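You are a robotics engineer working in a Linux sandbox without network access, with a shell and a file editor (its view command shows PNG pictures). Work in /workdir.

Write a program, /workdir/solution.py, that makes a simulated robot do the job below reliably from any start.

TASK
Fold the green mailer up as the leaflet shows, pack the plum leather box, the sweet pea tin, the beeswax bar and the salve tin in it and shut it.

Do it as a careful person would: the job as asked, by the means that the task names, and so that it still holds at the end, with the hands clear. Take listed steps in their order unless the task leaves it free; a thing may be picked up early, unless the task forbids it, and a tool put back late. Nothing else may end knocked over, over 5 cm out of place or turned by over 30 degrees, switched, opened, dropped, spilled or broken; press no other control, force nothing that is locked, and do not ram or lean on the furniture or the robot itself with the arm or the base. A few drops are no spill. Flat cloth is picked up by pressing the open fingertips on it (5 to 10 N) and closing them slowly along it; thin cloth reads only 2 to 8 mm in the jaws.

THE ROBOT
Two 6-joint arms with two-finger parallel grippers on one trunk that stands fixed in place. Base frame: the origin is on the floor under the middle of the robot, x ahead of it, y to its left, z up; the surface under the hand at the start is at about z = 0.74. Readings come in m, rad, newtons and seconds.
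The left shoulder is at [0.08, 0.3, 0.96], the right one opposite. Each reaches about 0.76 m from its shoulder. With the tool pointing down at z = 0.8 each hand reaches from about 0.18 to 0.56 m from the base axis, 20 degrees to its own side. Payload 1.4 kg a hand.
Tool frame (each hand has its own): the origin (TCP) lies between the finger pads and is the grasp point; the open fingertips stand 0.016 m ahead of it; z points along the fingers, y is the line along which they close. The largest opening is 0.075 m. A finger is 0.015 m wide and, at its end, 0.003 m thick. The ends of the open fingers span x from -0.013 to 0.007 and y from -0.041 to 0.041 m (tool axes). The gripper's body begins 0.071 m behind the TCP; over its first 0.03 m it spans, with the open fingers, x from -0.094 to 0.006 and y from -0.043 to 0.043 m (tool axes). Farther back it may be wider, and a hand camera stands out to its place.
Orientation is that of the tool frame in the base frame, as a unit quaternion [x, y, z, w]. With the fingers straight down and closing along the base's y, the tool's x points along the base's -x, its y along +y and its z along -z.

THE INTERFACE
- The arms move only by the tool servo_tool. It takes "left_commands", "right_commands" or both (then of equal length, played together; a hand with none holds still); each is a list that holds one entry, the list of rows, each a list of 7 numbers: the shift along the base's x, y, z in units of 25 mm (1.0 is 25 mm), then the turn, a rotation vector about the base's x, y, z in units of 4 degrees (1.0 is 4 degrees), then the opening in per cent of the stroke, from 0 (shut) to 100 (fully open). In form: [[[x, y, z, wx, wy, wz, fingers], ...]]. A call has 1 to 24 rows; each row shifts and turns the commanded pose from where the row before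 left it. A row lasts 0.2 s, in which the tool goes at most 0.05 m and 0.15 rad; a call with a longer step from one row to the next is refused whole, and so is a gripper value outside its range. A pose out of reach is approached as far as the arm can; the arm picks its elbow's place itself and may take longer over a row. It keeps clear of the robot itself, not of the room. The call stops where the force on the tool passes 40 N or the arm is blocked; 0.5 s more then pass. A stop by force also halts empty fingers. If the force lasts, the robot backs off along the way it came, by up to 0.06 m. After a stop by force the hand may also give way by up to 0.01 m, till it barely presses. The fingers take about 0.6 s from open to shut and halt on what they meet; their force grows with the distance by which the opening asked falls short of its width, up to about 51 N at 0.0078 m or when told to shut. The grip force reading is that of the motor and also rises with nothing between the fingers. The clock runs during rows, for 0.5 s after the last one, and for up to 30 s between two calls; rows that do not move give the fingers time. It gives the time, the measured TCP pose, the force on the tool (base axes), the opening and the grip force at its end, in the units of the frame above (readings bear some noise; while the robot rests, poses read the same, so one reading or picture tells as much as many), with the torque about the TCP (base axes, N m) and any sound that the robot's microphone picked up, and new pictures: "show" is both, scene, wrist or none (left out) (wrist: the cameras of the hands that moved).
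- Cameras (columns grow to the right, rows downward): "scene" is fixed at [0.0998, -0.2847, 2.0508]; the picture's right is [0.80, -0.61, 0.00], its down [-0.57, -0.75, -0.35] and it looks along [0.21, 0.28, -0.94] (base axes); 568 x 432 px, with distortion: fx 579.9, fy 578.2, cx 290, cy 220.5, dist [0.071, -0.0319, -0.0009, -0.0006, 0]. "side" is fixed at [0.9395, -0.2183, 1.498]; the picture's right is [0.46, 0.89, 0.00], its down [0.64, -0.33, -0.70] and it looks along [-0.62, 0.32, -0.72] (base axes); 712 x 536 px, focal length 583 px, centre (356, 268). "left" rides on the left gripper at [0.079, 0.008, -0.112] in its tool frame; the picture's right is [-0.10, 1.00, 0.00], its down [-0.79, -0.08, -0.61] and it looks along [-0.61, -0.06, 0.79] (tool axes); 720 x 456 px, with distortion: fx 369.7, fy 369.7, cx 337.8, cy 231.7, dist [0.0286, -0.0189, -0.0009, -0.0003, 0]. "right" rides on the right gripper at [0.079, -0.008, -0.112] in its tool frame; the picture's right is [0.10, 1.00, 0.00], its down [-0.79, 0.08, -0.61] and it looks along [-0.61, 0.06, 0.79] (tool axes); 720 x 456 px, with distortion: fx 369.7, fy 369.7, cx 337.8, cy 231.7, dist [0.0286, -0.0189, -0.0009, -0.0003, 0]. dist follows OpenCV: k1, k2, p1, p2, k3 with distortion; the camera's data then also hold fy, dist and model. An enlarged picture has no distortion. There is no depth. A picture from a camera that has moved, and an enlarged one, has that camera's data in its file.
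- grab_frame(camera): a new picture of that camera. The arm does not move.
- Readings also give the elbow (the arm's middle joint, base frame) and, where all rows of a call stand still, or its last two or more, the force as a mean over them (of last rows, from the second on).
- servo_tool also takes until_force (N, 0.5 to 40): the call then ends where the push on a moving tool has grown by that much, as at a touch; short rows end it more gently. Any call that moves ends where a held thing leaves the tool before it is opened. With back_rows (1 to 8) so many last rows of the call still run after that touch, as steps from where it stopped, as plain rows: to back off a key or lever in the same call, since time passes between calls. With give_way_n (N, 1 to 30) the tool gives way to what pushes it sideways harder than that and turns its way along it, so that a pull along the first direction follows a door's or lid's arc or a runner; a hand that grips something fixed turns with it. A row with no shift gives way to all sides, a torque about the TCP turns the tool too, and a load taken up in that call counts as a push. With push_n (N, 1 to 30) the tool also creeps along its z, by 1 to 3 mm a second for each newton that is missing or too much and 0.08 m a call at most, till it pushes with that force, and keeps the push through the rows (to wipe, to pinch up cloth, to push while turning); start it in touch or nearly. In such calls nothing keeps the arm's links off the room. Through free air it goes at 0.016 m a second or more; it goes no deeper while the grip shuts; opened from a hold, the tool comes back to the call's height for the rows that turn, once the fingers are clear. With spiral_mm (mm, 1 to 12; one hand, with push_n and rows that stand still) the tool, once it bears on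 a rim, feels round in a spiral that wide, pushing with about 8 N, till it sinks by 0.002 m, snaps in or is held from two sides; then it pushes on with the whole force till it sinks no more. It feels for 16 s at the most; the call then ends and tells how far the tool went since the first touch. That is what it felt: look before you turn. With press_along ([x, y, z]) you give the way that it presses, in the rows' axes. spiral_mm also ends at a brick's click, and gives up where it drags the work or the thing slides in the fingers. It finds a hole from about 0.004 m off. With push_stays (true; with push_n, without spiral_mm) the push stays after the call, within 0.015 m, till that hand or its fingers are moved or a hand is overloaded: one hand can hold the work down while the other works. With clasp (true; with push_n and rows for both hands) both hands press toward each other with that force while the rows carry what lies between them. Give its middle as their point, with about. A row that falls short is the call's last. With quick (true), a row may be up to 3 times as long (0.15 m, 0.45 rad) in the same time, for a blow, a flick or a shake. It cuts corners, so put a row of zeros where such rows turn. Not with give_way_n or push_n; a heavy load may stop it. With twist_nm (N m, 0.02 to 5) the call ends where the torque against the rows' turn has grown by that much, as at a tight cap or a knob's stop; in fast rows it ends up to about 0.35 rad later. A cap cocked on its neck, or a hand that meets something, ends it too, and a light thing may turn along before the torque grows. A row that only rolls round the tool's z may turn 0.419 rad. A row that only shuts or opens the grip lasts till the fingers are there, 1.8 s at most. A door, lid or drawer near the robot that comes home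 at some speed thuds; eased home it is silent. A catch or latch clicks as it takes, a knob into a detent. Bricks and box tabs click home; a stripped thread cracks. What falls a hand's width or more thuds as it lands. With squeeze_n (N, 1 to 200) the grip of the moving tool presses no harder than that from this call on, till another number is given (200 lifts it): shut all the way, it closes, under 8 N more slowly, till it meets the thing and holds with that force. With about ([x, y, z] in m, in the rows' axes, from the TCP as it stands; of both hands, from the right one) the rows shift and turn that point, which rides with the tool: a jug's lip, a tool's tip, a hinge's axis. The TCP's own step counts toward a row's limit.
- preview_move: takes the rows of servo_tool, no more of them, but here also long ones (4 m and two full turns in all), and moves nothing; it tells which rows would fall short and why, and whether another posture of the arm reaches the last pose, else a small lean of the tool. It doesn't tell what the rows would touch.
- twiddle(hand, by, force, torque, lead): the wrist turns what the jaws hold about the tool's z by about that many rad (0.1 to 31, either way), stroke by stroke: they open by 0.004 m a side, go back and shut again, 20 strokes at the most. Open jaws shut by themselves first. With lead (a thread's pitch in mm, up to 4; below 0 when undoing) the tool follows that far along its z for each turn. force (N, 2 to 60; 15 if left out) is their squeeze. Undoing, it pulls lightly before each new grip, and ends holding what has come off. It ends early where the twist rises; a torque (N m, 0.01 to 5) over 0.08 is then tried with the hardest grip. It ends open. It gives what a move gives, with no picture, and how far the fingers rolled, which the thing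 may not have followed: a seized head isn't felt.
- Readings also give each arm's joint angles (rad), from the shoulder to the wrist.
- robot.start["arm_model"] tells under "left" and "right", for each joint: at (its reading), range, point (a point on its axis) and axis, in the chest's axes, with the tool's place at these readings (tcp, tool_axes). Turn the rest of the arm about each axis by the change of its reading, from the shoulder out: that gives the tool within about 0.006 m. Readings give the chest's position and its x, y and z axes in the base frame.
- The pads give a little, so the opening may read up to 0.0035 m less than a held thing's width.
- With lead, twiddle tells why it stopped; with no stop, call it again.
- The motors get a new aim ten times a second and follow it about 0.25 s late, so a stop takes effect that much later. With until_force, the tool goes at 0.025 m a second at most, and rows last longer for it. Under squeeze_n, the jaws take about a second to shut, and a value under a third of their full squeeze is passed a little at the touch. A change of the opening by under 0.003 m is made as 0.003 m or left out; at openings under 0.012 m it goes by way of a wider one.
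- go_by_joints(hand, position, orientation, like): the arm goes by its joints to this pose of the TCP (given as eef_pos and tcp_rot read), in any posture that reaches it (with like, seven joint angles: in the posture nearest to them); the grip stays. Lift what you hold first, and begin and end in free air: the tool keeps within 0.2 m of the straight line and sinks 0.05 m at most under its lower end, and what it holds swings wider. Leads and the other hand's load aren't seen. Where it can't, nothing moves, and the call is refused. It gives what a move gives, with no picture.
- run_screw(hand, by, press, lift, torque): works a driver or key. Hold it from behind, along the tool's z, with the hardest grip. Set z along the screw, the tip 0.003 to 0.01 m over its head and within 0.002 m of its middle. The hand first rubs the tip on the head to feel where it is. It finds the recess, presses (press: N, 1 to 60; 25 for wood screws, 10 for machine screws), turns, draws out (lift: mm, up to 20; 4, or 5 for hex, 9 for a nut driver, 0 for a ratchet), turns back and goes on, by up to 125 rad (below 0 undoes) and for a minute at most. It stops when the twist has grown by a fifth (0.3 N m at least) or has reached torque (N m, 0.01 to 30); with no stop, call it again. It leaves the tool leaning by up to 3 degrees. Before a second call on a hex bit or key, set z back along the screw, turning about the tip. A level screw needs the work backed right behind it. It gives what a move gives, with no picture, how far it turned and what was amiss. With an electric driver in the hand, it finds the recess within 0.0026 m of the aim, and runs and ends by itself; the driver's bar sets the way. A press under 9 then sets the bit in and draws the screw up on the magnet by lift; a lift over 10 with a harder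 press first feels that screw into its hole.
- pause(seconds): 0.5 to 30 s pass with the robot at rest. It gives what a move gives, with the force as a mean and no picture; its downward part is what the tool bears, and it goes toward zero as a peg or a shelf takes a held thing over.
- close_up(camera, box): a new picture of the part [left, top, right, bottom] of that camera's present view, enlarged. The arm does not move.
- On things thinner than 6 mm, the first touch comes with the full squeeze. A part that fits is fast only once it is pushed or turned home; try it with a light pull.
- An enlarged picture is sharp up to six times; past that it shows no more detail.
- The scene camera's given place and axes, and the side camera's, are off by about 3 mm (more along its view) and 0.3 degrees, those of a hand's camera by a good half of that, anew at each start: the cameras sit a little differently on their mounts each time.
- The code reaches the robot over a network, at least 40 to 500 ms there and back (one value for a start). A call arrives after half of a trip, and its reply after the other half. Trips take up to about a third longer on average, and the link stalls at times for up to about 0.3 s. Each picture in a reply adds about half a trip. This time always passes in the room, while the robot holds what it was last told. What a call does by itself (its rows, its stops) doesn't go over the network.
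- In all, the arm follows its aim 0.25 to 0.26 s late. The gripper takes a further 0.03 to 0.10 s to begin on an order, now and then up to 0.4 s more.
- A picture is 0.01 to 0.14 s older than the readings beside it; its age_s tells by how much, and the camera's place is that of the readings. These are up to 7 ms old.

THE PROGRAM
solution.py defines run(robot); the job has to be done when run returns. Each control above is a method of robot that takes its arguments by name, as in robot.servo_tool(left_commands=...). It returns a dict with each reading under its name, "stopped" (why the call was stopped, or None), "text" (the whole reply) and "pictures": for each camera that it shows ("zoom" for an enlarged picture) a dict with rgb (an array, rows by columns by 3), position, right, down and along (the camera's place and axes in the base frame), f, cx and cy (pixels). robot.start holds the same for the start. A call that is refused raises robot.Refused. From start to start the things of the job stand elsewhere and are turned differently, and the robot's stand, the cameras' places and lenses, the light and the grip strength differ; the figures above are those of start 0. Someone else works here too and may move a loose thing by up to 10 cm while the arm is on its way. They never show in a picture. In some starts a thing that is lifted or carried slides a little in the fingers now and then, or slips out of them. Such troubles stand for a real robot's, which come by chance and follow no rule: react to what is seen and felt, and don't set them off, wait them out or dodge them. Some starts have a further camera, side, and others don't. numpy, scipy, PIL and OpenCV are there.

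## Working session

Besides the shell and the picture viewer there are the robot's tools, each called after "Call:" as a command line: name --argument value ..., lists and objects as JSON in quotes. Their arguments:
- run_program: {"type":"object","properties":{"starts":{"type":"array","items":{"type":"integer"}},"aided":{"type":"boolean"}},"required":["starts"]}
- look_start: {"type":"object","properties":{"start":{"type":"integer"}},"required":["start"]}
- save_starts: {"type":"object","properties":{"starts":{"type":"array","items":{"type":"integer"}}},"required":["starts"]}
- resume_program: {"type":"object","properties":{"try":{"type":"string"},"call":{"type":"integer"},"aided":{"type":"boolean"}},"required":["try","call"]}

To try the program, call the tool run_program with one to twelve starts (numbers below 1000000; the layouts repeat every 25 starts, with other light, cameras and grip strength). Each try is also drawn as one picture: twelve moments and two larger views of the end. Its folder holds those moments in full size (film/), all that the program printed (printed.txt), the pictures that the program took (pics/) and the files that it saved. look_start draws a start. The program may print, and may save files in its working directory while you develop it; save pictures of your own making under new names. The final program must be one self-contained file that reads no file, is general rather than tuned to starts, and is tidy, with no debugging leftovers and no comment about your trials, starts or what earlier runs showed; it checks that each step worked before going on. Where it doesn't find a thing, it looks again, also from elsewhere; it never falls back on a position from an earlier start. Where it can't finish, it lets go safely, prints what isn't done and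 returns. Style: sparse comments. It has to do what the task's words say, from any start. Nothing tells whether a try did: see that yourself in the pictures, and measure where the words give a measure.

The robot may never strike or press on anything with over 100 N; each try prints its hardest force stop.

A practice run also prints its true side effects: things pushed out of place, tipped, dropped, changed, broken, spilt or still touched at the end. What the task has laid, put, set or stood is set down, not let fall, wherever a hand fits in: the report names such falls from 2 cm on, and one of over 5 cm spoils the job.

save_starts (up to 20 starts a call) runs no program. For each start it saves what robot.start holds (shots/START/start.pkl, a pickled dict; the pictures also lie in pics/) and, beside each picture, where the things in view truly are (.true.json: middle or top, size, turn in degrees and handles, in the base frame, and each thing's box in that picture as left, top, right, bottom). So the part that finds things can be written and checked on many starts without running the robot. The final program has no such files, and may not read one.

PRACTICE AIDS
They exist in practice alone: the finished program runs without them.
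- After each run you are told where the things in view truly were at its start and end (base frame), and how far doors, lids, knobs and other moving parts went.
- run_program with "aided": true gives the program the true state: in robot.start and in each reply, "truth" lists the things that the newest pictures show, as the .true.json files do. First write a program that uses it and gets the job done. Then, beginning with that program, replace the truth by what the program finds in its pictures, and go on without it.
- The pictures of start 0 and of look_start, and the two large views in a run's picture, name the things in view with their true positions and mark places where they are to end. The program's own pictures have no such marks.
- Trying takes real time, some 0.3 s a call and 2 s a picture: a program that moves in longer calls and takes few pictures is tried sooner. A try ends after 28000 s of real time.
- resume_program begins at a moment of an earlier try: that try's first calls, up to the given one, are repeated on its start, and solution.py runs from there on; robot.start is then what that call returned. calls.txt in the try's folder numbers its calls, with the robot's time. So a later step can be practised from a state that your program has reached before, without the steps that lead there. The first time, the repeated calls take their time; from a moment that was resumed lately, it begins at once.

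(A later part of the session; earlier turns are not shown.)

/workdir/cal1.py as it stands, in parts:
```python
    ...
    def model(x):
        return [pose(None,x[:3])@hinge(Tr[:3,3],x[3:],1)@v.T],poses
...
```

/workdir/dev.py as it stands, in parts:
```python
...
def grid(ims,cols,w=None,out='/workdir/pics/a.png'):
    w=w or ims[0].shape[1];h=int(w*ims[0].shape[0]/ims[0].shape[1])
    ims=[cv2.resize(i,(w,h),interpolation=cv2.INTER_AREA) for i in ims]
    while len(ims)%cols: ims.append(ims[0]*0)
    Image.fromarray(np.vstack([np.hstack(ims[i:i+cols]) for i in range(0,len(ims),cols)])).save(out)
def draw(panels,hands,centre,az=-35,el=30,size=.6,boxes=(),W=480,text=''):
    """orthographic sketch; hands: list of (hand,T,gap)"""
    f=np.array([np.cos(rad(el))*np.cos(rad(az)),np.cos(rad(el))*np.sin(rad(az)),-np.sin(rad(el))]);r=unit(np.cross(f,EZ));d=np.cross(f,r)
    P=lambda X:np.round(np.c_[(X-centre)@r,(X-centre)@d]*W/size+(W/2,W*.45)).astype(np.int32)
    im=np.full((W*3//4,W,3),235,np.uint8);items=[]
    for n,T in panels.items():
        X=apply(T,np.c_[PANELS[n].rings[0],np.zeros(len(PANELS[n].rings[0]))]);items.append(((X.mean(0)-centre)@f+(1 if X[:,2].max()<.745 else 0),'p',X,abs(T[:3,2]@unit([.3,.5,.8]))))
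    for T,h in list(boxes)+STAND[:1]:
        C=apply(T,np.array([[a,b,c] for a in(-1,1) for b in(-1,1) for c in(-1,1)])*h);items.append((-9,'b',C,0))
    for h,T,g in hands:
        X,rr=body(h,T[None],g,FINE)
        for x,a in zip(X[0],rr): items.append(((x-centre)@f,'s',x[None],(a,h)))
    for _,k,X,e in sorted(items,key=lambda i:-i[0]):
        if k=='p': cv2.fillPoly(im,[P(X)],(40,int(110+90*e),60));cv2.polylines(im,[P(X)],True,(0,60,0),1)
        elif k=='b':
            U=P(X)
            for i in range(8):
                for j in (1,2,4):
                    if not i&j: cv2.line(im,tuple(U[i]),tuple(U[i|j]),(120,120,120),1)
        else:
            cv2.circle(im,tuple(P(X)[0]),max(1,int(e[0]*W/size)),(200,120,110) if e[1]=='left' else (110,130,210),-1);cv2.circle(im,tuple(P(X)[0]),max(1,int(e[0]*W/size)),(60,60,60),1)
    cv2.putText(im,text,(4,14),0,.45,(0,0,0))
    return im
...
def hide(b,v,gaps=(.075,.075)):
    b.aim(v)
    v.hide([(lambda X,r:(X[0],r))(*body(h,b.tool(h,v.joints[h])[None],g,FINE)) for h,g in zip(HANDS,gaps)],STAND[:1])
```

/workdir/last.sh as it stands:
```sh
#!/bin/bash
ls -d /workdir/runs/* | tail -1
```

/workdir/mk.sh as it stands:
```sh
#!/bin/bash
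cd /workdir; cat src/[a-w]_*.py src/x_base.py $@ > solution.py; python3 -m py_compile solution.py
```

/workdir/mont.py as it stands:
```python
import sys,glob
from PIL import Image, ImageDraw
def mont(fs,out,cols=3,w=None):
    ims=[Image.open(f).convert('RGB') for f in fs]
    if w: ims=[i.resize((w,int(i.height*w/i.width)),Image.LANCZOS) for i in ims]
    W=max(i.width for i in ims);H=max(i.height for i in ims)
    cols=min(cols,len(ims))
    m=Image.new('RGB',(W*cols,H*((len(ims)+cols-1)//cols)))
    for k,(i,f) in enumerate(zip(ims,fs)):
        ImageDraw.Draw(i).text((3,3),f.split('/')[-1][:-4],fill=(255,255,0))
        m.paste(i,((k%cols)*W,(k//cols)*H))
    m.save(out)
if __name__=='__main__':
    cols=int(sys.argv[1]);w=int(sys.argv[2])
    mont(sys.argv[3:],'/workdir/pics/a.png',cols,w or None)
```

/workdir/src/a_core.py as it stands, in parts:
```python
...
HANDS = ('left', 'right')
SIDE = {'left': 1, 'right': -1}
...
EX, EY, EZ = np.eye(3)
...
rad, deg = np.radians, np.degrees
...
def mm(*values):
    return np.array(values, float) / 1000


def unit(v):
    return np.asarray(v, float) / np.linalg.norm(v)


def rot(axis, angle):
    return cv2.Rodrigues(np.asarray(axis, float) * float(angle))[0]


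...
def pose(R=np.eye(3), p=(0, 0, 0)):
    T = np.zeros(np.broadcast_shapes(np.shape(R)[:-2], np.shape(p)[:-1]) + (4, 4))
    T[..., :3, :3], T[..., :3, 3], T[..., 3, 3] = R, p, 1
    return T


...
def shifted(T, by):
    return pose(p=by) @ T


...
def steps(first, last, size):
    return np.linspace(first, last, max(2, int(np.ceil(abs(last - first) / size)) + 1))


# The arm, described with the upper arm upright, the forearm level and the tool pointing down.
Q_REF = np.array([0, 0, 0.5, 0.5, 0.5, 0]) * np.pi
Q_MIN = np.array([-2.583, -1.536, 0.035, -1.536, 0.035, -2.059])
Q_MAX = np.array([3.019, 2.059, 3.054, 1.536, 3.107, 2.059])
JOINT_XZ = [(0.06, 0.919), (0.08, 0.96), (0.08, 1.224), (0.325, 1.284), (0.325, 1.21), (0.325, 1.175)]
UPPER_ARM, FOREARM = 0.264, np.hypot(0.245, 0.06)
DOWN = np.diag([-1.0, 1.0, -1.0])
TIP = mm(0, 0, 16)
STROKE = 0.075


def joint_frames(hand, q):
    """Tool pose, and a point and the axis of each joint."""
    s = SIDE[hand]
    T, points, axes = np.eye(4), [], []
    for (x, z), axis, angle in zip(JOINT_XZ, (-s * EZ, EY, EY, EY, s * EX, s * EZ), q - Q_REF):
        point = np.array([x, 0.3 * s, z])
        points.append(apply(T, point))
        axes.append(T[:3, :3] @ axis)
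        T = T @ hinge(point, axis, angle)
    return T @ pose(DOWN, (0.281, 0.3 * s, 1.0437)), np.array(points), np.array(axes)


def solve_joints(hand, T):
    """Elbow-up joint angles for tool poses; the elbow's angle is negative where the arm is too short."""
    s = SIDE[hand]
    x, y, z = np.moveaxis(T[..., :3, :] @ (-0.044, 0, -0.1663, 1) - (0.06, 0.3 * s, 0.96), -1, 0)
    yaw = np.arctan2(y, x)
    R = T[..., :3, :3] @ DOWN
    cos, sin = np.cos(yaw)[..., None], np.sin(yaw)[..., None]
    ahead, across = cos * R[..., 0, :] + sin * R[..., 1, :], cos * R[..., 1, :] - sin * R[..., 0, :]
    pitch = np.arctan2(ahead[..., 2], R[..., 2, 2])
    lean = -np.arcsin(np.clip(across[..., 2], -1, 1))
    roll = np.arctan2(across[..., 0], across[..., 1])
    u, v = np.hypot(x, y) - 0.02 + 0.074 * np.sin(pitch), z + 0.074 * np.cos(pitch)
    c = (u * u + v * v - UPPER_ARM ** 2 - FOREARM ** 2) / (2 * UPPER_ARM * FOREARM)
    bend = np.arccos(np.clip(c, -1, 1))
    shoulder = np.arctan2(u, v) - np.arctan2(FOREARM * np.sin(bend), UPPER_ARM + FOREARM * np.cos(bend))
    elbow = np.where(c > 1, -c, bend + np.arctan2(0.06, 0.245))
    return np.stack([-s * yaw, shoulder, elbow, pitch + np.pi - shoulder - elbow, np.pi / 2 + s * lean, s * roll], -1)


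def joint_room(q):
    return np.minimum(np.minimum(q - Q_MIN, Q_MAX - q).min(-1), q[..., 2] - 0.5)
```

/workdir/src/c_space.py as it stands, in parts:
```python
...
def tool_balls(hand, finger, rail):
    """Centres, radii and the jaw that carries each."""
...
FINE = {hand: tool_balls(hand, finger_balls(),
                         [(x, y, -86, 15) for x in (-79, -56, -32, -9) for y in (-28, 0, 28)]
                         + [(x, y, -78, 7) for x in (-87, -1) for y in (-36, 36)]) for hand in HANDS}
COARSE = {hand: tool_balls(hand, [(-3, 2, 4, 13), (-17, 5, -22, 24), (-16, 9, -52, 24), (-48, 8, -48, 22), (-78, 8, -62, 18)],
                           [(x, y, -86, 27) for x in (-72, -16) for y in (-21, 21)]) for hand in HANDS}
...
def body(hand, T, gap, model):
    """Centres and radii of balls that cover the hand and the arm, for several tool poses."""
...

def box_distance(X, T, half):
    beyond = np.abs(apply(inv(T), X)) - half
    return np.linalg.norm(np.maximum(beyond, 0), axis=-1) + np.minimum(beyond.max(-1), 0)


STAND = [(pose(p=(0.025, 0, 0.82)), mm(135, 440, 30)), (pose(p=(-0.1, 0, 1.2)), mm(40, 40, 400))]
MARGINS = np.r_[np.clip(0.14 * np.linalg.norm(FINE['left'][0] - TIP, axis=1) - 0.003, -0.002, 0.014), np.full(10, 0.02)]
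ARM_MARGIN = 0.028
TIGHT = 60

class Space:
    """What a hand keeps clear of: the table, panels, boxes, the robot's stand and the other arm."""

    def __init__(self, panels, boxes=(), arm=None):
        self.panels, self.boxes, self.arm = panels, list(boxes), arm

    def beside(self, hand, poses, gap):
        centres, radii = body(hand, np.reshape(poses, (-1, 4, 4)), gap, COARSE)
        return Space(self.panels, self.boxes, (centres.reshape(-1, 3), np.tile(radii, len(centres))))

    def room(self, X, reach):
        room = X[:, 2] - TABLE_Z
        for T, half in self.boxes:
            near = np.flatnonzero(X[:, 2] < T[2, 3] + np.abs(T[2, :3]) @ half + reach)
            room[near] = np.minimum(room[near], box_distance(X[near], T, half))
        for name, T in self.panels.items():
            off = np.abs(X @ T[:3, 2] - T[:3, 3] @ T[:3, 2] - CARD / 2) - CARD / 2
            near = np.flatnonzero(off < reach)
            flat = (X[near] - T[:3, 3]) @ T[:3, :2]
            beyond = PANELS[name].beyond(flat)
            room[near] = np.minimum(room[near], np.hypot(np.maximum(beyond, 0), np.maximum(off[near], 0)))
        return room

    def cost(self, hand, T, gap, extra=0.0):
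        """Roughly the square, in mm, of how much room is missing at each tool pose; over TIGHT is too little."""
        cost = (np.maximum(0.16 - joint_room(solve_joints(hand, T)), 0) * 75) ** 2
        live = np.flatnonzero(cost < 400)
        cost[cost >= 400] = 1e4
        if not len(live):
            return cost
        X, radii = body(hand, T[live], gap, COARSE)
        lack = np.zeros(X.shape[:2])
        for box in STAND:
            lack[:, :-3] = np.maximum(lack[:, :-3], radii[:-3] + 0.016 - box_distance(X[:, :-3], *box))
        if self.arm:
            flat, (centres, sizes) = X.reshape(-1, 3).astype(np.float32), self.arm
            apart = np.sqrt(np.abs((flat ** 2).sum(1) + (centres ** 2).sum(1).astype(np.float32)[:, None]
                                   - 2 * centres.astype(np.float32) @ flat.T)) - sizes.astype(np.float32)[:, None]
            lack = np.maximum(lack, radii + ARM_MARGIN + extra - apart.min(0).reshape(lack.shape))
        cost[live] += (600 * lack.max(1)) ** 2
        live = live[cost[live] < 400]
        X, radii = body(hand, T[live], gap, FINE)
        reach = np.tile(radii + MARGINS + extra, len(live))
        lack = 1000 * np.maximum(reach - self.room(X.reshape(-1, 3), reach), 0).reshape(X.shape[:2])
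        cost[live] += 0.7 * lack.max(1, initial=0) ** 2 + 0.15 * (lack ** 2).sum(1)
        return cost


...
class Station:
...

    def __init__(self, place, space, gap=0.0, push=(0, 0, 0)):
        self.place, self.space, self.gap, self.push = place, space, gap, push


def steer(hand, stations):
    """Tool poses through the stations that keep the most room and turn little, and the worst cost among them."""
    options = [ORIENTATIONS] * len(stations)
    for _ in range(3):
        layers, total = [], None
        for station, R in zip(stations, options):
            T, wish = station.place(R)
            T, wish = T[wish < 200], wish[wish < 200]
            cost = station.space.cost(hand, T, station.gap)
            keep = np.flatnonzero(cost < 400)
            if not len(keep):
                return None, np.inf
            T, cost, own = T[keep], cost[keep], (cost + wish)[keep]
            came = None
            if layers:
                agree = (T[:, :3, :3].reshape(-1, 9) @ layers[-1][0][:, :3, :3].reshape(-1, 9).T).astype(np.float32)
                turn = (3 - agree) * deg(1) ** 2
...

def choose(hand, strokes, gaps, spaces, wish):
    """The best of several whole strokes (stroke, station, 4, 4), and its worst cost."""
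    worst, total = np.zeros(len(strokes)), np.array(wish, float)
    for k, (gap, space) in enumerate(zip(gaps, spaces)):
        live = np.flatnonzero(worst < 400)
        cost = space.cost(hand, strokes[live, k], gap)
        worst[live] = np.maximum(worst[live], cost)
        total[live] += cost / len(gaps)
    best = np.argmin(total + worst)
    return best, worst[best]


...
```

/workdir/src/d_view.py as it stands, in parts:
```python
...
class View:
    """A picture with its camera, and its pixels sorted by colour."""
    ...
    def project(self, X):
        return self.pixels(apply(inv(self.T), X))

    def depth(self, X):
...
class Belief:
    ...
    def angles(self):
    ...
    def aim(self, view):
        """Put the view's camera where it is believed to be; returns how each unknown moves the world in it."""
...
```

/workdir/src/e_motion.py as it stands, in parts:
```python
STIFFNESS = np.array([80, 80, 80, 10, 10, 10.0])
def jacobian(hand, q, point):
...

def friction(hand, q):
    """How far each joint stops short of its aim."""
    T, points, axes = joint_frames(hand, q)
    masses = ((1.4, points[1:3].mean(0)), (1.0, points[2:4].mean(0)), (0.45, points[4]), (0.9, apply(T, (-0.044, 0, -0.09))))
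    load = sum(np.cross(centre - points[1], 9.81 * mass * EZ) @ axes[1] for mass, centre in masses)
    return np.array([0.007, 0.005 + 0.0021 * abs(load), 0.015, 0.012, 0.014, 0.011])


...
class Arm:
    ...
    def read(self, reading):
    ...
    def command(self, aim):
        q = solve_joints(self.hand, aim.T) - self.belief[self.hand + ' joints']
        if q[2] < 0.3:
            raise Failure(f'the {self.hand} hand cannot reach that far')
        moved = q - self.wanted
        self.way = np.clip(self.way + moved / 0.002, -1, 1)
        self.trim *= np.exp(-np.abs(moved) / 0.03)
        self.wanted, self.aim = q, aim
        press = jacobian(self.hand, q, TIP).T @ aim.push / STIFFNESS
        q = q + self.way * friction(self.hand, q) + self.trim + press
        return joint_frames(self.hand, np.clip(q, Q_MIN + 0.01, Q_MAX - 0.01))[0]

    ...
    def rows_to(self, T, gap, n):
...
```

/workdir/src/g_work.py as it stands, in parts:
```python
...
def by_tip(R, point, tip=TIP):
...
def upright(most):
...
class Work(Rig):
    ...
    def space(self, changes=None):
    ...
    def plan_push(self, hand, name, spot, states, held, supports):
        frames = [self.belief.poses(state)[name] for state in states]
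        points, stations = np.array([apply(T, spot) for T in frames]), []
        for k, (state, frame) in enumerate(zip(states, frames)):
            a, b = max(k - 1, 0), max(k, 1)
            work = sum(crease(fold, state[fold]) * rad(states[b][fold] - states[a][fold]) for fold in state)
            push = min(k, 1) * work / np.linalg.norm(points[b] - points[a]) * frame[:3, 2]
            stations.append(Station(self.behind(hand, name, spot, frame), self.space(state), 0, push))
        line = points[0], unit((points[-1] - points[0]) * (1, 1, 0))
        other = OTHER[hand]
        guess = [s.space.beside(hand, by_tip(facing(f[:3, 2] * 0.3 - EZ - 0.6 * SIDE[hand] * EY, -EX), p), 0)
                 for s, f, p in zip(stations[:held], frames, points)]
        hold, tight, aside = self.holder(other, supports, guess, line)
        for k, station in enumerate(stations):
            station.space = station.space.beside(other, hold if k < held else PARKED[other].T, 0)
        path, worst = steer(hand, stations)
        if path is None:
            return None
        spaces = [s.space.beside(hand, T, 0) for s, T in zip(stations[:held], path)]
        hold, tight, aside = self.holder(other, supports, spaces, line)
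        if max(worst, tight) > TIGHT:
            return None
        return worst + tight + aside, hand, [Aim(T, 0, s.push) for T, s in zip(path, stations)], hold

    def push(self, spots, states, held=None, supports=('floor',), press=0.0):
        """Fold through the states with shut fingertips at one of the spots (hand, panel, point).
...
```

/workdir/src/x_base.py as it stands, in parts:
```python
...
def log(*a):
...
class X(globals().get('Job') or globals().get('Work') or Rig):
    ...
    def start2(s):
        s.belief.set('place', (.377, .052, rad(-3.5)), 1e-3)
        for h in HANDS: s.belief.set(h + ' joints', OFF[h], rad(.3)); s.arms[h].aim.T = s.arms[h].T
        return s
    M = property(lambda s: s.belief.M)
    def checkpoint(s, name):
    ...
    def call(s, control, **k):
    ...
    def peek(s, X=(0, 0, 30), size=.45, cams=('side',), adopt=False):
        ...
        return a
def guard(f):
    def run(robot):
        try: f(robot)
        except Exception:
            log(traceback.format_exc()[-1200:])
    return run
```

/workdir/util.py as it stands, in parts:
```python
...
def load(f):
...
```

View /workdir/pics/a.png

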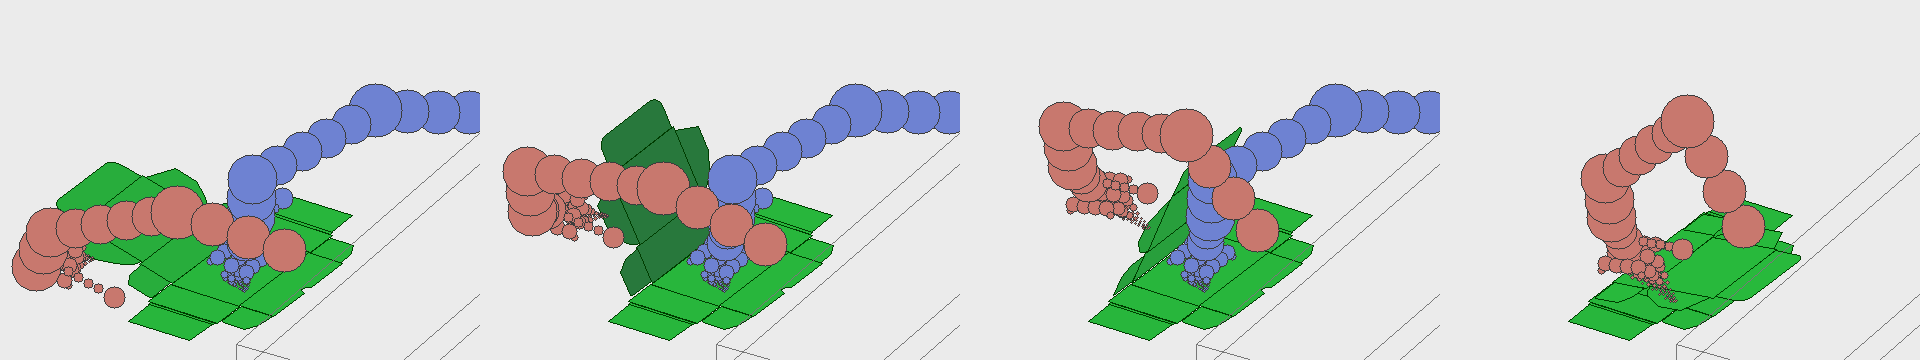

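```bash
cd /workdir && python3 - <<'E'
s=open('src/x_base.py').read()
s=s.replace("""        return s
    M = property""","""        s.true_things(s.robot.start)
        return s
    def true_things(s, r):
        for t in r.get('truth', []):
            if t['name'] in ('plum leather box', 'sweet pea tin', 'beeswax bar', 'salve tin'):
                s.things[t['name']] = pose(rot(EZ, rad(t['yaw'])), t['centre']), np.array(t['size']) / 2
    def report(s):
        s.peek((30, 0, 60), .6)
        for h, a in s.arms.items():
            if np.abs(a.aim.push).max() > .5 and a.aim.push[2] > -20:
                d = solve_joints(h, a.sent) - a.q
                tau = STIFFNESS * (d - a.way * friction(h, a.q)); J = jacobian(h, a.q, TIP); w = 1 / (STIFFNESS * friction(h, a.q))
                F = np.linalg.lstsq(J.T * w[:, None], tau * w, rcond=None)[0]
                log('      force', h, (F @ s.M[:3, :3]).round(1), 'ff', (a.aim.push @ s.M[:3, :3]).round(1))
    M = property""")
s=s.replace("def guard(f):","""class T2(X):
    def look(s, cams=()):
        if cams: s.call('grab_frame', camera=cams[0])
        s.peek((30, 0, 60), .7, adopt=True)
def guard(f):""")
open('src/x_base.py','w').write(s)
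E
cat > exp.py <<'E'
@guard
def run(robot):
    x=T2(robot).start2()
    x.pry('back','left back ear',[mm(131,115,0)],EX,45,.005)
    x.look(); x.checkpoint('a')
    if x.belief.angles['back']<10:
        x.pry('front','front',[mm(-134,y,0) for y in (-70,-30,30,70)],-EX,45)
        x.look(); x.checkpoint('b'); return
    S=[{'back':a} for a in steps(x.belief.angles['back']-3,174,13)]
    x.push([(h,h+' wing',mm(208,s*132,0)) for h,s in SIDE.items()],S,9,press=1)
    x.look(); x.checkpoint('back')
E
./mk.sh exp.py
```

```text
(no output)
```

Call:
run_program --starts '[2]' --aided true

```text
start 2: the program ran to its end; ended at 25 s after 18 calls; force stops 0; side effects: none; picture: runs/017_start2/film.png
truly, at the start (base frame, m): green mailer middle [0.376, 0.053, 0.741], turned -93.0 degrees; plum leather box middle [0.579, -0.196, 0.749], turned 85.0 degrees; green mailer inside top [0.38, 0.053, 0.743], turned -93.0 degrees; sweet pea tin middle [0.381, 0.348, 0.748], turned 174.0 degrees; beeswax bar middle [0.437, 0.411, 0.748], turned 12.0 degrees; salve tin middle [0.448, -0.283, 0.749], turned 20.0 degrees; green mailer right outer wall middle [0.369, -0.089, 0.741], turned to 0.0 degrees (shut 90.0, open 0.0); green mailer right front ear middle [0.27, -0.076, 0.741], turned to -0.0 degrees (shut 90.0, open 0.0); green mailer right wall top middle [0.367, -0.126, 0.741], turned to 0.0 degrees (shut 90.0, open 0.0); green mailer right inner wall middle [0.365, -0.163, 0.741], turned to 0.0 degrees (shut 90.0, open 0.0); green mailer right back ear middle [0.468, -0.087, 0.741], turned to 0.0 degrees (shut 90.0, open 0.0); green mailer front wall middle [0.276, 0.058, 0.741], turned to 0.0 degrees (shut 90.0, open 0.0); green mailer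 left front ear middle [0.284, 0.193, 0.741], turned to -0.0 degrees (shut 90.0, open 0.0); green mailer left outer wall middle [0.384, 0.196, 0.741], turned to 0.0 degrees (shut 90.0, open 0.0); green mailer left wall top middle [0.386, 0.233, 0.741], turned to 0.0 degrees (shut 90.0, open 0.0); green mailer back wall middle [0.477, 0.048, 0.741], turned to -0.0 degrees (shut 90.0, open 0.0)
truly, at the end (base frame, m): green mailer middle [0.376, 0.053, 0.742], turned -93.0 degrees; plum leather box middle [0.579, -0.196, 0.749], turned 85.0 degrees; green mailer inside top [0.38, 0.053, 0.743], turned -93.0 degrees; sweet pea tin middle [0.381, 0.348, 0.748], turned 174.0 degrees; beeswax bar middle [0.437, 0.411, 0.748], turned 12.0 degrees; salve tin middle [0.448, -0.283, 0.749], turned 20.0 degrees; green mailer left back ear middle [0.482, 0.183, 0.742], turned to 0.0 degrees (shut 90.0, open 0.0); green mailer left lid wing middle [0.583, 0.165, 0.742], turned to 0.0 degrees (shut 90.0, open 0.0); green mailer front wall middle [0.276, 0.058, 0.742], turned to 0.0 degrees (shut 90.0, open 0.0); green mailer back wall middle [0.477, 0.048, 0.742], turned to -0.0 degrees (shut 90.0, open 0.0); green mailer left outer wall middle [0.384, 0.196, 0.742], turned to 0.0 degrees (shut 90.0, open 0.0); green mailer left wall top middle [0.386, 0.233, 0.742], turned to -0.0 degrees (shut 90.0, open 0.0); green mailer lid middle [0.575, 0.043, 0.742], turned to 0.0 degrees (shut 90.0, open 0.0); green mailer right outer wall middle [0.369, -0.089, 0.742], turned to -0.0 degrees (shut 90.0, open 0.0); green mailer left inner wall middle [0.387, 0.27, 0.742], turned to -0.0 degrees (shut 90.0, open 0.0); green mailer left front ear middle [0.284, 0.193, 0.742], turned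 to 0.0 degrees (shut 90.0, open 0.0)
truly, parts that move: green mailer right outer wall turns from 90 (shut) to 0 (open) degrees: 0 at the start, 0 to 0 on the way, -0 at the end; green mailer right front ear turns from 90 (shut) to 0 (open) degrees: -0 at the start, -0 to -0 on the way, -0 at the end; green mailer right wall top turns from 90 (shut) to 0 (open) degrees: 0 at the start, 0 to 0 on the way, 0 at the end; green mailer right inner wall turns from 90 (shut) to 0 (open) degrees: 0 at the start, 0 to 0 on the way, 0 at the end; green mailer right back ear turns from 90 (shut) to 0 (open) degrees: 0 at the start, 0 to 0 on the way, 0 at the end; green mailer front wall turns from 90 (shut) to 0 (open) degrees: 0 at the start, 0 to 0 on the way, 0 at the end; green mailer left front ear turns from 90 (shut) to 0 (open) degrees: -0 at the start, -0 to -0 on the way, 0 at the end; green mailer left outer wall turns from 90 (shut) to 0 (open) degrees: 0 at the start, 0 to 0 on the way, 0 at the end
```

```bash
cd /workdir; cat $(./last.sh)/log.txt; python3 mont.py 3 480 $(./last.sh)/pics/*zoom.png
```

```text
1 4s l [106, 119, 32] e[-5, 3, -5] F[-6, 1, 2] g50.0  
2 6s r [-53, 87, 31] e[-4, -3, -7] F[-6, -6, 0] g0.0  
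   TRUTH 4 ([-1, 1, 1], 0, 0) 
5 8s l [106, 117, 6] e[-5, 2, -4] F[0, 0, 1] g50.0 r [-53, 88, 11] e[-5, -2, -4] F[0, 0, 1] g0.0  
6 9s l [111, 117, 7] e[0, 2, -3] F[0, 0, -2] g50.0  
7 10s l [112, 114, 11] e[1, -1, 1] F[0, 0, -3] g50.0  
8 12s l [111, 113, 3] e[0, -2, 1] F[0, 0, 7] g49.9 r [-56, 85, -3] e[-7, -5, -6] F[2, 2, 28] g0.0  
9 14s l [103, 114, 4] e[-3, -1, 1] F[6, -1, -1] g50.2  ['left hand out of reach, approached as far as the arm can: row 3 (row 3: the arm would meet the other arm; short by 0.025 m and 0.105 rad)']
11 16s l [104, 114, 4] e[17, 0, -46] F[5, -1, -2] g50.2  ['left hand out of reach, approached as far as the arm can: row 1 (row 1: the arm would meet the other arm; short by 0.019 m and 0.07 rad)']
   TRUTH 13 ([0, 0, 1], 0, 0) 
14 19s l [109, 117, 36] e[0, 2, -2] F[-1, -1, -2] g50.0  
15 22s r [-50, 93, 38] e[-1, 3, 1] F[-1, -1, -2] g0.0  
   TRUTH 16 ([0, 0, 2], 0, 0) 
CHECKPOINT a 16 t=21.5
17 25s r [-1, 6, 37] e[-50, 67, 0] F[6, 5, -1] g0.0  ['right hand out of reach, approached as far as the arm can: row 5 (row 5: the arm would meet the other arm; short by 0.013 m and 0.052 rad)']
ion.py", line 960, in pry
    self.arrange({hand: Aim(path[0], gap), other: Aim(shifted(hold, 0.035 * EZ), 0)})
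    ~~~~~~~~~~~~^^^^^^^^^^^^^^^^^^^^^^^^^^^^^^^^^^^^^^^^^^^^^^^^^^^^^^^^^^^^^^^^^^^^^
  File "solution.py", line 903, in arrange
    if not self.move(batch, 0.045, 0.135):
           ~~~~~~~~~^^^^^^^^^^^^^^^^^^^^^
  File "solution.py", line 812, in move
    self.realign(hand, astray)
    ~~~~~~~~~~~~^^^^^^^^^^^^^^
  File "solution.py", line 820, in realign
    self.call('go_by_joints', hand=hand, position=T[:3, 3].tolist(),
    ~~~~~~~~~^^^^^^^^^^^^^^^^^^^^^^^^^^^^^^^^^^^^^^^^^^^^^^^^^^^^^^^
              orientation=Rot.from_matrix(T[:3, :3]).as_quat().tolist())
              ^^^^^^^^^^^^^^^^^^^^^^^^^^^^^^^^^^^^^^^^^^^^^^^^^^^^^^^^^^
  File "solution.py", line 1117, in call
    r = super().call(control, **k); s.n += 1; s.t = r.get('time', s.t)
  File "solution.py", line 790, in call
    reply = getattr(self.robot, control)(**arguments)
           ~~~~~~~~~~~~^^
Refused: it found no way there; nothing moved
```

View /workdir/pics/a.png

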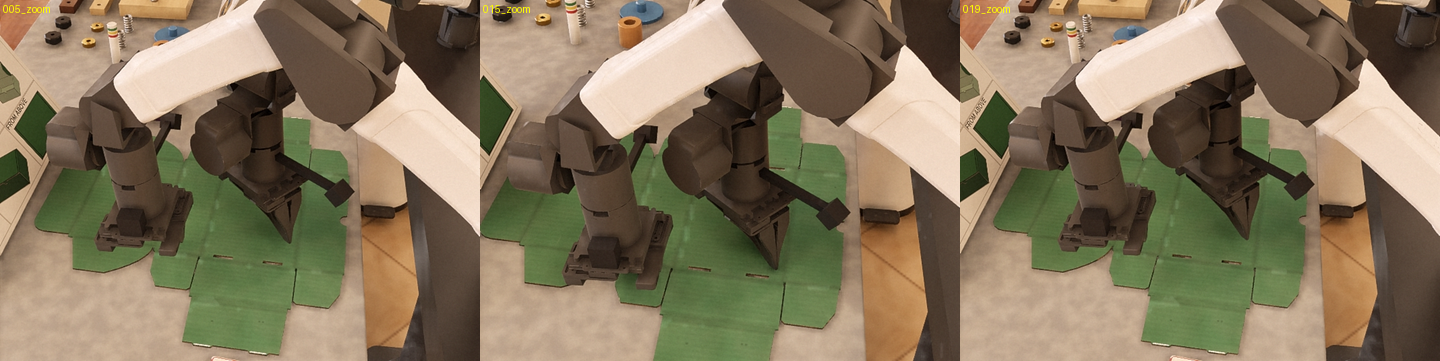

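```bash
cd /workdir && cat > t3.py <<'E'
from dev import *
ims=[]
D=pickle.load(open('runs/017_start2/data.pkl','rb'))
def over(p,J,scale=2,crop=None):
    v=View('side',p,J);im=cv2.resize(p['rgb'],None,fx=scale,fy=scale,interpolation=cv2.INTER_CUBIC);im=(255*(im/255)**.7).astype(np.uint8)
    for h in HANDS:
        X,r=body(h,joint_frames(h,J[h])[0][None],.05,COARSE);X=X[0]
        for x,a,uv in zip(X,r,v.project(X)): cv2.circle(im,tuple(np.round((uv+.5)*scale).astype(int)),int(scale*v.f[0]*a/v.depth(x)),(255,0,0) if h=='left' else (0,90,255),1,cv2.LINE_AA)
    return im
J={h:[d['q'] for d in D if d['h']==h and d['n']<=2][-1] for h in HANDS}
ims.append(over(load('runs/017_start2/pics/005_zoom.png'),J,1.3))
for s in (0,5,9):
    st=pickle.load(open(f'shots/{s}/start.pkl','rb'))
    if 'side' in st['pictures']: ims.append(over(st['pictures']['side'],{h:np.delete(st[h+'_joint angles'],2) for h in HANDS}))
grid(ims[:4],2,900)
E
python3 t3.py
```

```text
(no output)
```

View /workdir/pics/a.png

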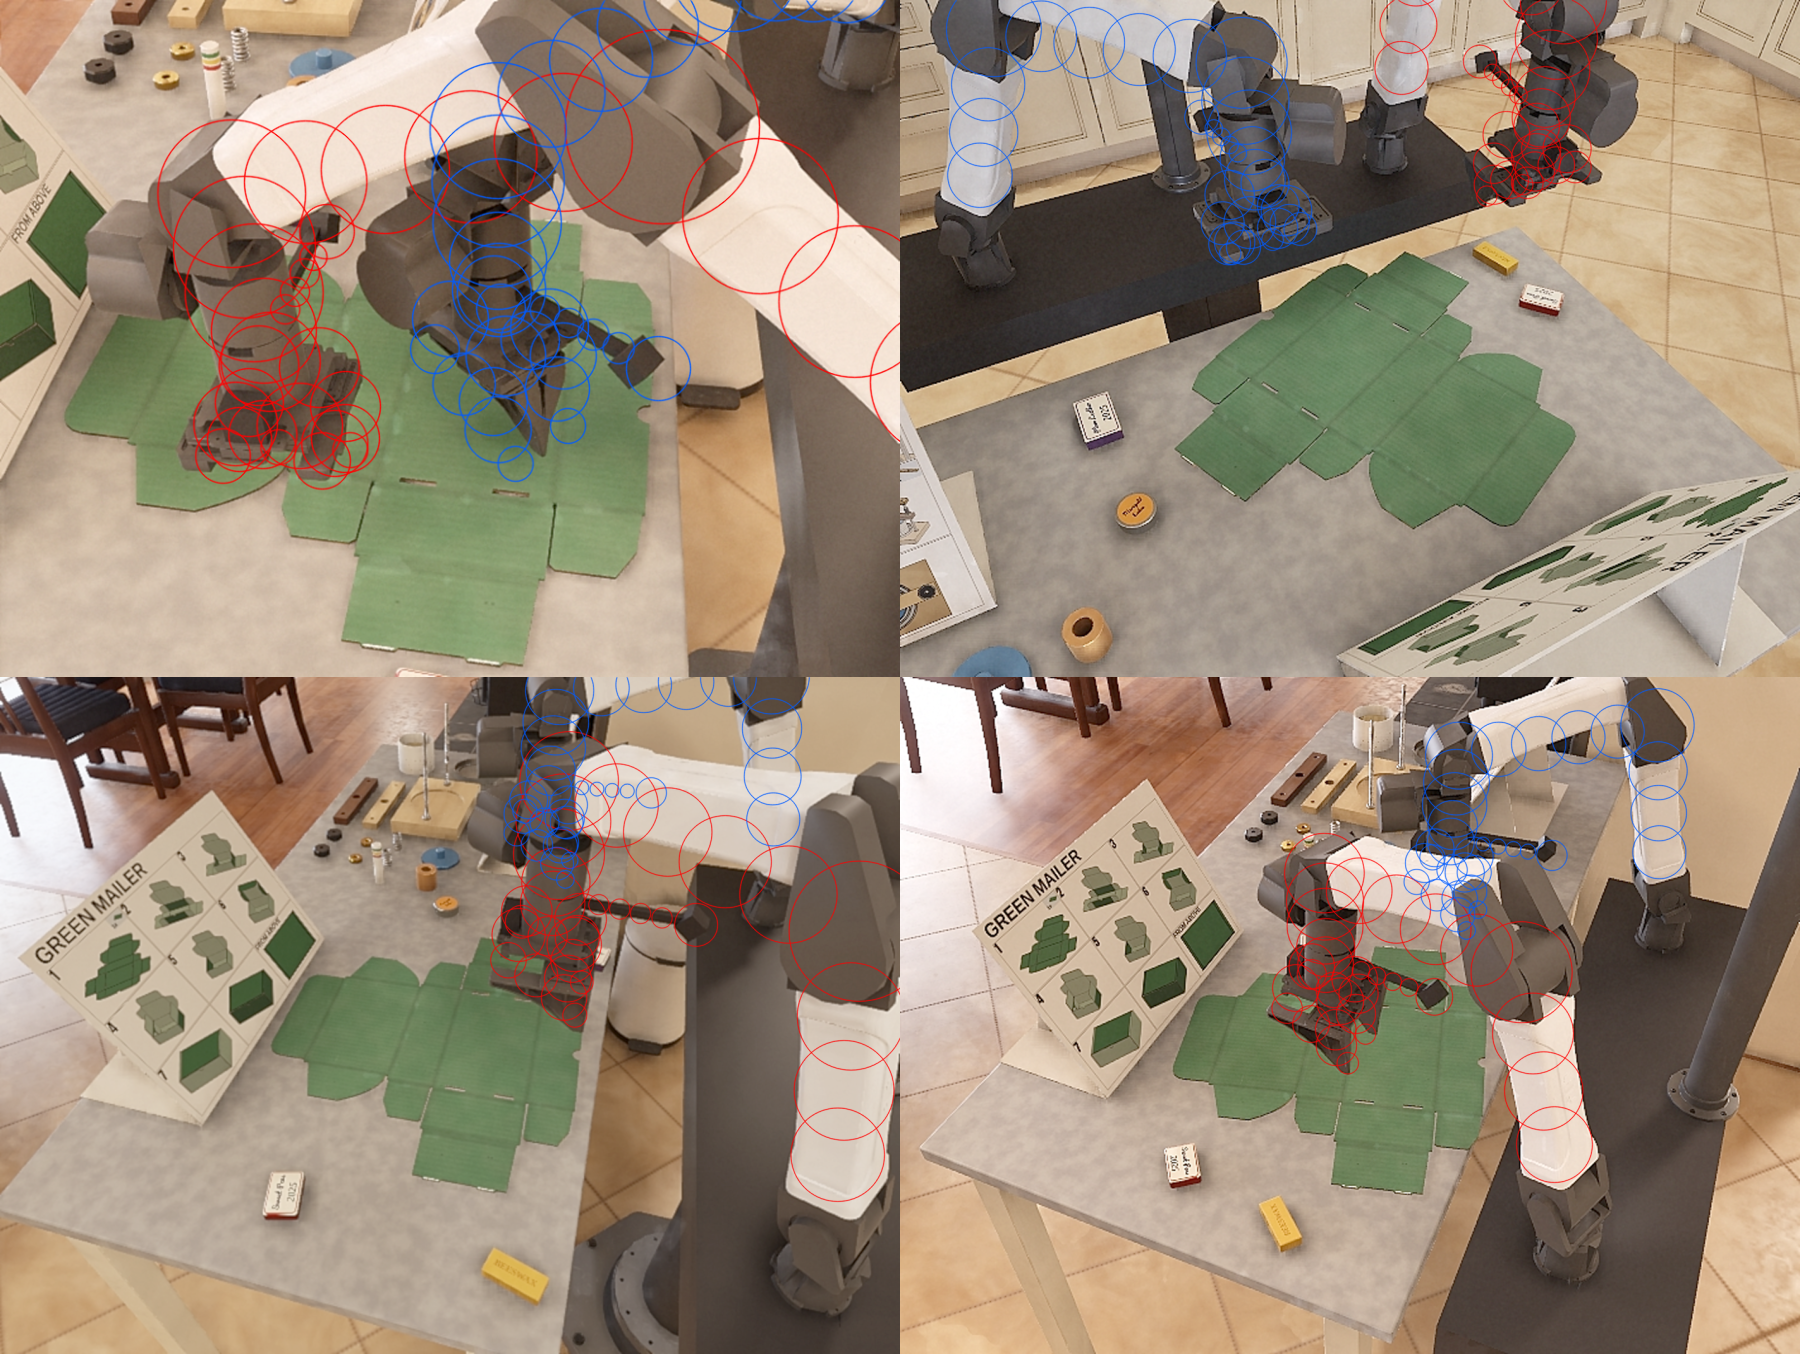

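```bash
cd /workdir && python3 - <<'E'
s=open('src/a_core.py').read()
i=s.index("# The arm, described");j=s.index("def solve_joints")
old=s[i:j]
open('old/fk.py','w').write(old)
s=s[:i]+'''Q_MIN = np.array([-2.583, -1.536, 0.035, -1.536, 0.035, -2.059])
Q_MAX = np.array([3.019, 2.059, 3.054, 1.536, 3.107, 2.059])
STIFFNESS = np.array([80, 80, 80, 10, 10, 10.0])
UPPER_ARM, FOREARM = 0.264, np.hypot(0.245, 0.06)
DOWN = np.diag([-1.0, 1.0, -1.0])
TIP = mm(0, 0, 16)
STROKE = 0.075


def joint_frames(hand, q):
    """Tool pose, and a point and the axis of each joint."""
    s = SIDE[hand]
    q0, q1, q2, q3, q4, q5 = np.moveaxis(q, -1, 0)[..., None]
    ahead = np.cos(q0) * EX - s * np.sin(q0) * EY
    across = np.cos(q0) * EY + s * np.sin(q0) * EX

    def slanted(angle):
        return np.sin(angle) * ahead + np.cos(angle) * EZ

    foot = 0 * ahead + (0.06, 0.3 * s, 0.96)
    shoulder = foot + 0.02 * ahead
    elbow = shoulder + UPPER_ARM * slanted(q1)
    top = elbow + 0.245 * slanted(q1 + q2) + 0.06 * slanted(q1 + q2 - np.pi / 2)
    down, forward = slanted(q1 + q2 + q3), slanted(q1 + q2 + q3 - np.pi / 2)
    wrist = top + 0.074 * down
    z, side = np.sin(q4) * down - s * np.cos(q4) * across, np.sin(q4) * across + s * np.cos(q4) * down
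    x, y = -np.cos(q5) * forward - s * np.sin(q5) * side, np.cos(q5) * side - s * np.sin(q5) * forward
    return (pose(np.stack([x, y, z], -1), wrist + 0.044 * x + 0.1663 * z),
            np.stack([foot, shoulder, elbow, top, wrist, wrist], -2),
            np.stack([0 * ahead - s * EZ, across, across, across, s * forward, -s * z], -2))


def give(hand, q, push):
    """How far the soft joints' aims must lead for the fingertips to exert this force."""
    T, points, axes = joint_frames(hand, q)
    tip = T[..., None, :3, :] @ (*TIP, 1)
    return np.cross(axes, tip - points) @ np.asarray(push, float) / STIFFNESS


'''+s[j:]
open('src/a_core.py','w').write(s)

s=open('src/c_space.py').read()
i=s.index("COARSE =");j=s.index("def box_distance")
s=s[:i]+'''COARSE = {hand: tool_balls(hand, [(-3, 2, 4, 13), (-17, 5, -22, 24), (-14, 10, -55, 25), (-48, 9, -50, 24), (-81, 11, -64, 19)],
                           [(x, y, -85, 28) for x in (-74, -14) for y in (-23, 23)]) for hand in HANDS}
LINK_RADII = mm(41, 42, 40, 34, 34, 34, 34, 50, 46, 38, 38, 38)


def body(hand, q, gap, model):
    """Centres and radii of balls that cover the hand and the arm, for several sets of joint angles."""
    centres, radii, jaws = model[hand]
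    centres = centres + np.outer(jaws * gap / 2, EY)
    T, points, axes = joint_frames(hand, np.reshape(q, (-1, 6)))
    _, shoulder, elbow, top, wrist, _ = points.transpose(1, 0, 2)
    knee = elbow + (top - elbow) * 0.29 + np.cross(top - elbow, axes[:, 1]) * 0.175
    links = [wrist + 0.063 * SIDE[hand] * axes[:, 4], (wrist + top) / 2] + [top + t * (knee - top) for t in np.arange(5) / 4.5]
    links += [(knee + elbow) / 2] + [elbow + t * (shoulder - elbow) for t in (0, 0.25, 0.5, 0.75)]
    tool = centres @ T[:, :3, :3].transpose(0, 2, 1) + T[:, None, :3, 3]
    return np.concatenate([tool, np.stack(links, 1)], 1), np.r_[radii, LINK_RADII]


'''+s[j:]
s=s.replace("np.full(10, 0.02)","np.full(len(LINK_RADII), 0.016)")
i=s.index("class Space:");j=s.index("    def room(")
s=s[:i]+'''def overlap(X, radii, others):
    flat, (centres, sizes) = X.reshape(-1, 3).astype(np.float32), (np.float32(part) for part in others)
    apart = np.sqrt(np.abs((flat ** 2).sum(1) + (centres ** 2).sum(1)[:, None] - 2 * centres @ flat.T)) - sizes[:, None]
    return (radii - apart.min(0).reshape(X.shape[:2])).max(1)


class Space:
    """What a hand keeps clear of: the table, panels, boxes, the robot's stand and the other arm.

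    The arms keep apart both where they are and where their aims lead, as the robot's own check asks."""

    def __init__(self, panels, boxes=(), arm=None, lead=None):
        self.panels, self.boxes, self.arm, self.lead = panels, list(boxes), arm, lead

    def beside(self, hand, T, gap, push=(0, 0, 0)):
        q = solve_joints(hand, T)
        arm, lead = ((X[0], radii) for X, radii in (body(hand, a, gap, COARSE) for a in (q, q + give(hand, q, push))))
        return Space(self.panels, self.boxes, arm, lead)

'''+s[j:]
i=s.index("    def cost(");j=s.index("        reach = np.tile")
s=s[:i]+'''    def cost(self, hand, T, gap, extra=0.0, push=(0, 0, 0)):
        """Roughly the square, in mm, of how much room is missing at each tool pose; over TIGHT is too little."""
        q = solve_joints(hand, T)
        cost = (np.maximum(0.16 - joint_room(q), 0) * 75) ** 2
        live = np.flatnonzero(cost < 400)
        cost[cost >= 400] = 1e4
        if not len(live):
            return cost
        places = [(q[live], self.arm)]
        if np.any(push) or self.arm and np.any(self.arm[0] != self.lead[0]):
            lead = q[live] + give(hand, q[live], push)
            cost[live] += (np.maximum(0.06 - joint_room(lead), 0) * 100) ** 2
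            places.append((lead, self.lead))
        lack = np.zeros(len(live))
        for angles, other in places:
            X, radii = body(hand, angles, gap, COARSE)
            for box in STAND:
                lack = np.maximum(lack, (radii[:-3] + STAND_MARGIN - box_distance(X[:, :-3], *box)).max(1))
            if other:
                lack = np.maximum(lack, overlap(X, radii, other) + ARM_MARGIN + extra)
        cost[live] += (800 * lack) ** 2
        live = live[cost[live] < 400]
        X, radii = body(hand, q[live], gap, FINE)
'''+s[j:]
s=s.replace("ARM_MARGIN = 0.028","ARM_MARGIN, STAND_MARGIN = 0.024, 0.016")
s=s.replace("cost = station.space.cost(hand, T, station.gap)","cost = station.space.cost(hand, T, station.gap, push=station.push)")
s=s.replace("""def choose(hand, strokes, gaps, spaces, wish):""","""def choose(hand, strokes, stations, wish):""").replace("""    for k, (gap, space) in enumerate(zip(gaps, spaces)):""","""    for k, station in enumerate(stations):""").replace("cost = space.cost(hand, strokes[live, k], gap)","cost = station.space.cost(hand, strokes[live, k], station.gap, push=station.push)").replace("cost / len(gaps)","cost / len(stations)")
s=s.replace("""    def __init__(self, place, space, gap=0.0, push=(0, 0, 0)):""","""    def __init__(self, space, gap=0.0, push=(0, 0, 0), place=None):""")
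open('src/c_space.py','w').write(s)

s=open('src/e_motion.py').read()
s=s[:s.index("STIFFNESS")]+s[s.index("def friction"):]
s=s.replace("""        press = jacobian(self.hand, q, TIP).T @ aim.push / STIFFNESS
        q = q + self.way * friction(self.hand, q) + self.trim + press
""","""        q = q + self.way * friction(self.hand, q) + self.trim + give(self.hand, q, aim.push)
""")
open('src/e_motion.py','w').write(s)
s=open('dev.py').read()
s=s.replace("body(h,T[None],g,FINE)","body(h,solve_joints(h,T),g,FINE)").replace("body(h,b.tool(h,v.joints[h])[None],g,FINE)","body(h,v.joints[h]+b[h+' joints'],g,FINE)")
open('dev.py','w').write(s)
s=open('src/x_base.py').read()
s=s.replace("J = jacobian(h, a.q, TIP);","J = np.array([give(h, a.q, e) * STIFFNESS for e in np.eye(3)]);")
open('src/x_base.py','w').write(s)
s=open('t3.py').read()
s=s.replace("body(h,joint_frames(h,J[h])[0][None],.05,COARSE)","body(h,J[h],.05,COARSE)")
s+='''
new=joint_frames;exec(open('old/fk.py').read())
for h in HANDS:
    q=np.random.rand(6)*2;print([abs(a-b).max() for a,b in zip(new(h,q),joint_frames(h,q))])
'''
open('t3.py','w').write(s)
E
python3 t3.py
cat > exp.py <<'E'
@guard
def run(robot):
    x=X(robot); rng=np.random.default_rng(3); out=[]
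    empty=Space({}); R=upright(75)
    def rnd(h,most):
        while True:
            T=by_tip(rng.permutation(upright(most))[0],np.array([rng.uniform(.27,.55),rng.uniform(-.12,.12)+SIDE[h]*.03,rng.uniform(.66,.86)]))
            if joint_room(solve_joints(h,T))>.2: return T
    def dist(A,B,g):
        X,r=body('left',solve_joints('left',A),g[0],COARSE);Y,s=body('right',solve_joints('right',B),g[1],COARSE)
        d=np.linalg.norm(X[0][:,None]-Y[0],axis=-1)-r[:,None]-s
        st=min((box_distance(Z[0,:-3],*b)-t[:-3]).min() for b in STAND for Z,t in ((X,r),(Y,s)))
        return d.min(),np.unravel_index(d.argmin(),d.shape),st
    k=0
    while k<110:
        m=rng.integers(2); g=(.075,.075)
        A,B=rnd('left',(25,75)[m]),rnd('right',(75,25)[m])
        d,_,st=dist(A,B,g)
        if not -.045<d<-.01 or st<.03: continue
        u=unit(rng.normal(0,1,3)*(1,1,.4)+(0,.6,0))
        ts=np.linspace(.11,0,23)
        P=[shifted(A,t*u) for t in ts]
        if dist(P[0],B,g)[0]<.04 or min(joint_room(solve_joints('left',T)) for T in P)<.1 or min(dist(T,B,g)[2] for T in P)<.03: continue
        a,b=x.arms['left'],x.arms['right'];s0=a.sent,b.sent
        L=sum((a.rows_to(T,g[0],1) for T in P),[]);Rr=sum((b.rows_to(B,g[1],1) for T in P),[]);a.sent,b.sent=s0
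        try: t=robot.preview_move(left_commands=[L],right_commands=[Rr])['text']
        except robot.Refused as e: t='REF '+str(e)
        out.append((P,B,g,t));k+=1
        if k<6: log(t)
    pickle.dump(out,open('prev.pkl','wb'))
E
./mk.sh exp.py
```

```text
[np.float64(2.7755575615628914e-16), np.float64(0.040999999999999925), np.float64(2.220446049250313e-16)]
[np.float64(3.3306690738754696e-16), np.float64(0.040999999999999925), np.float64(3.3306690738754696e-16)]
```

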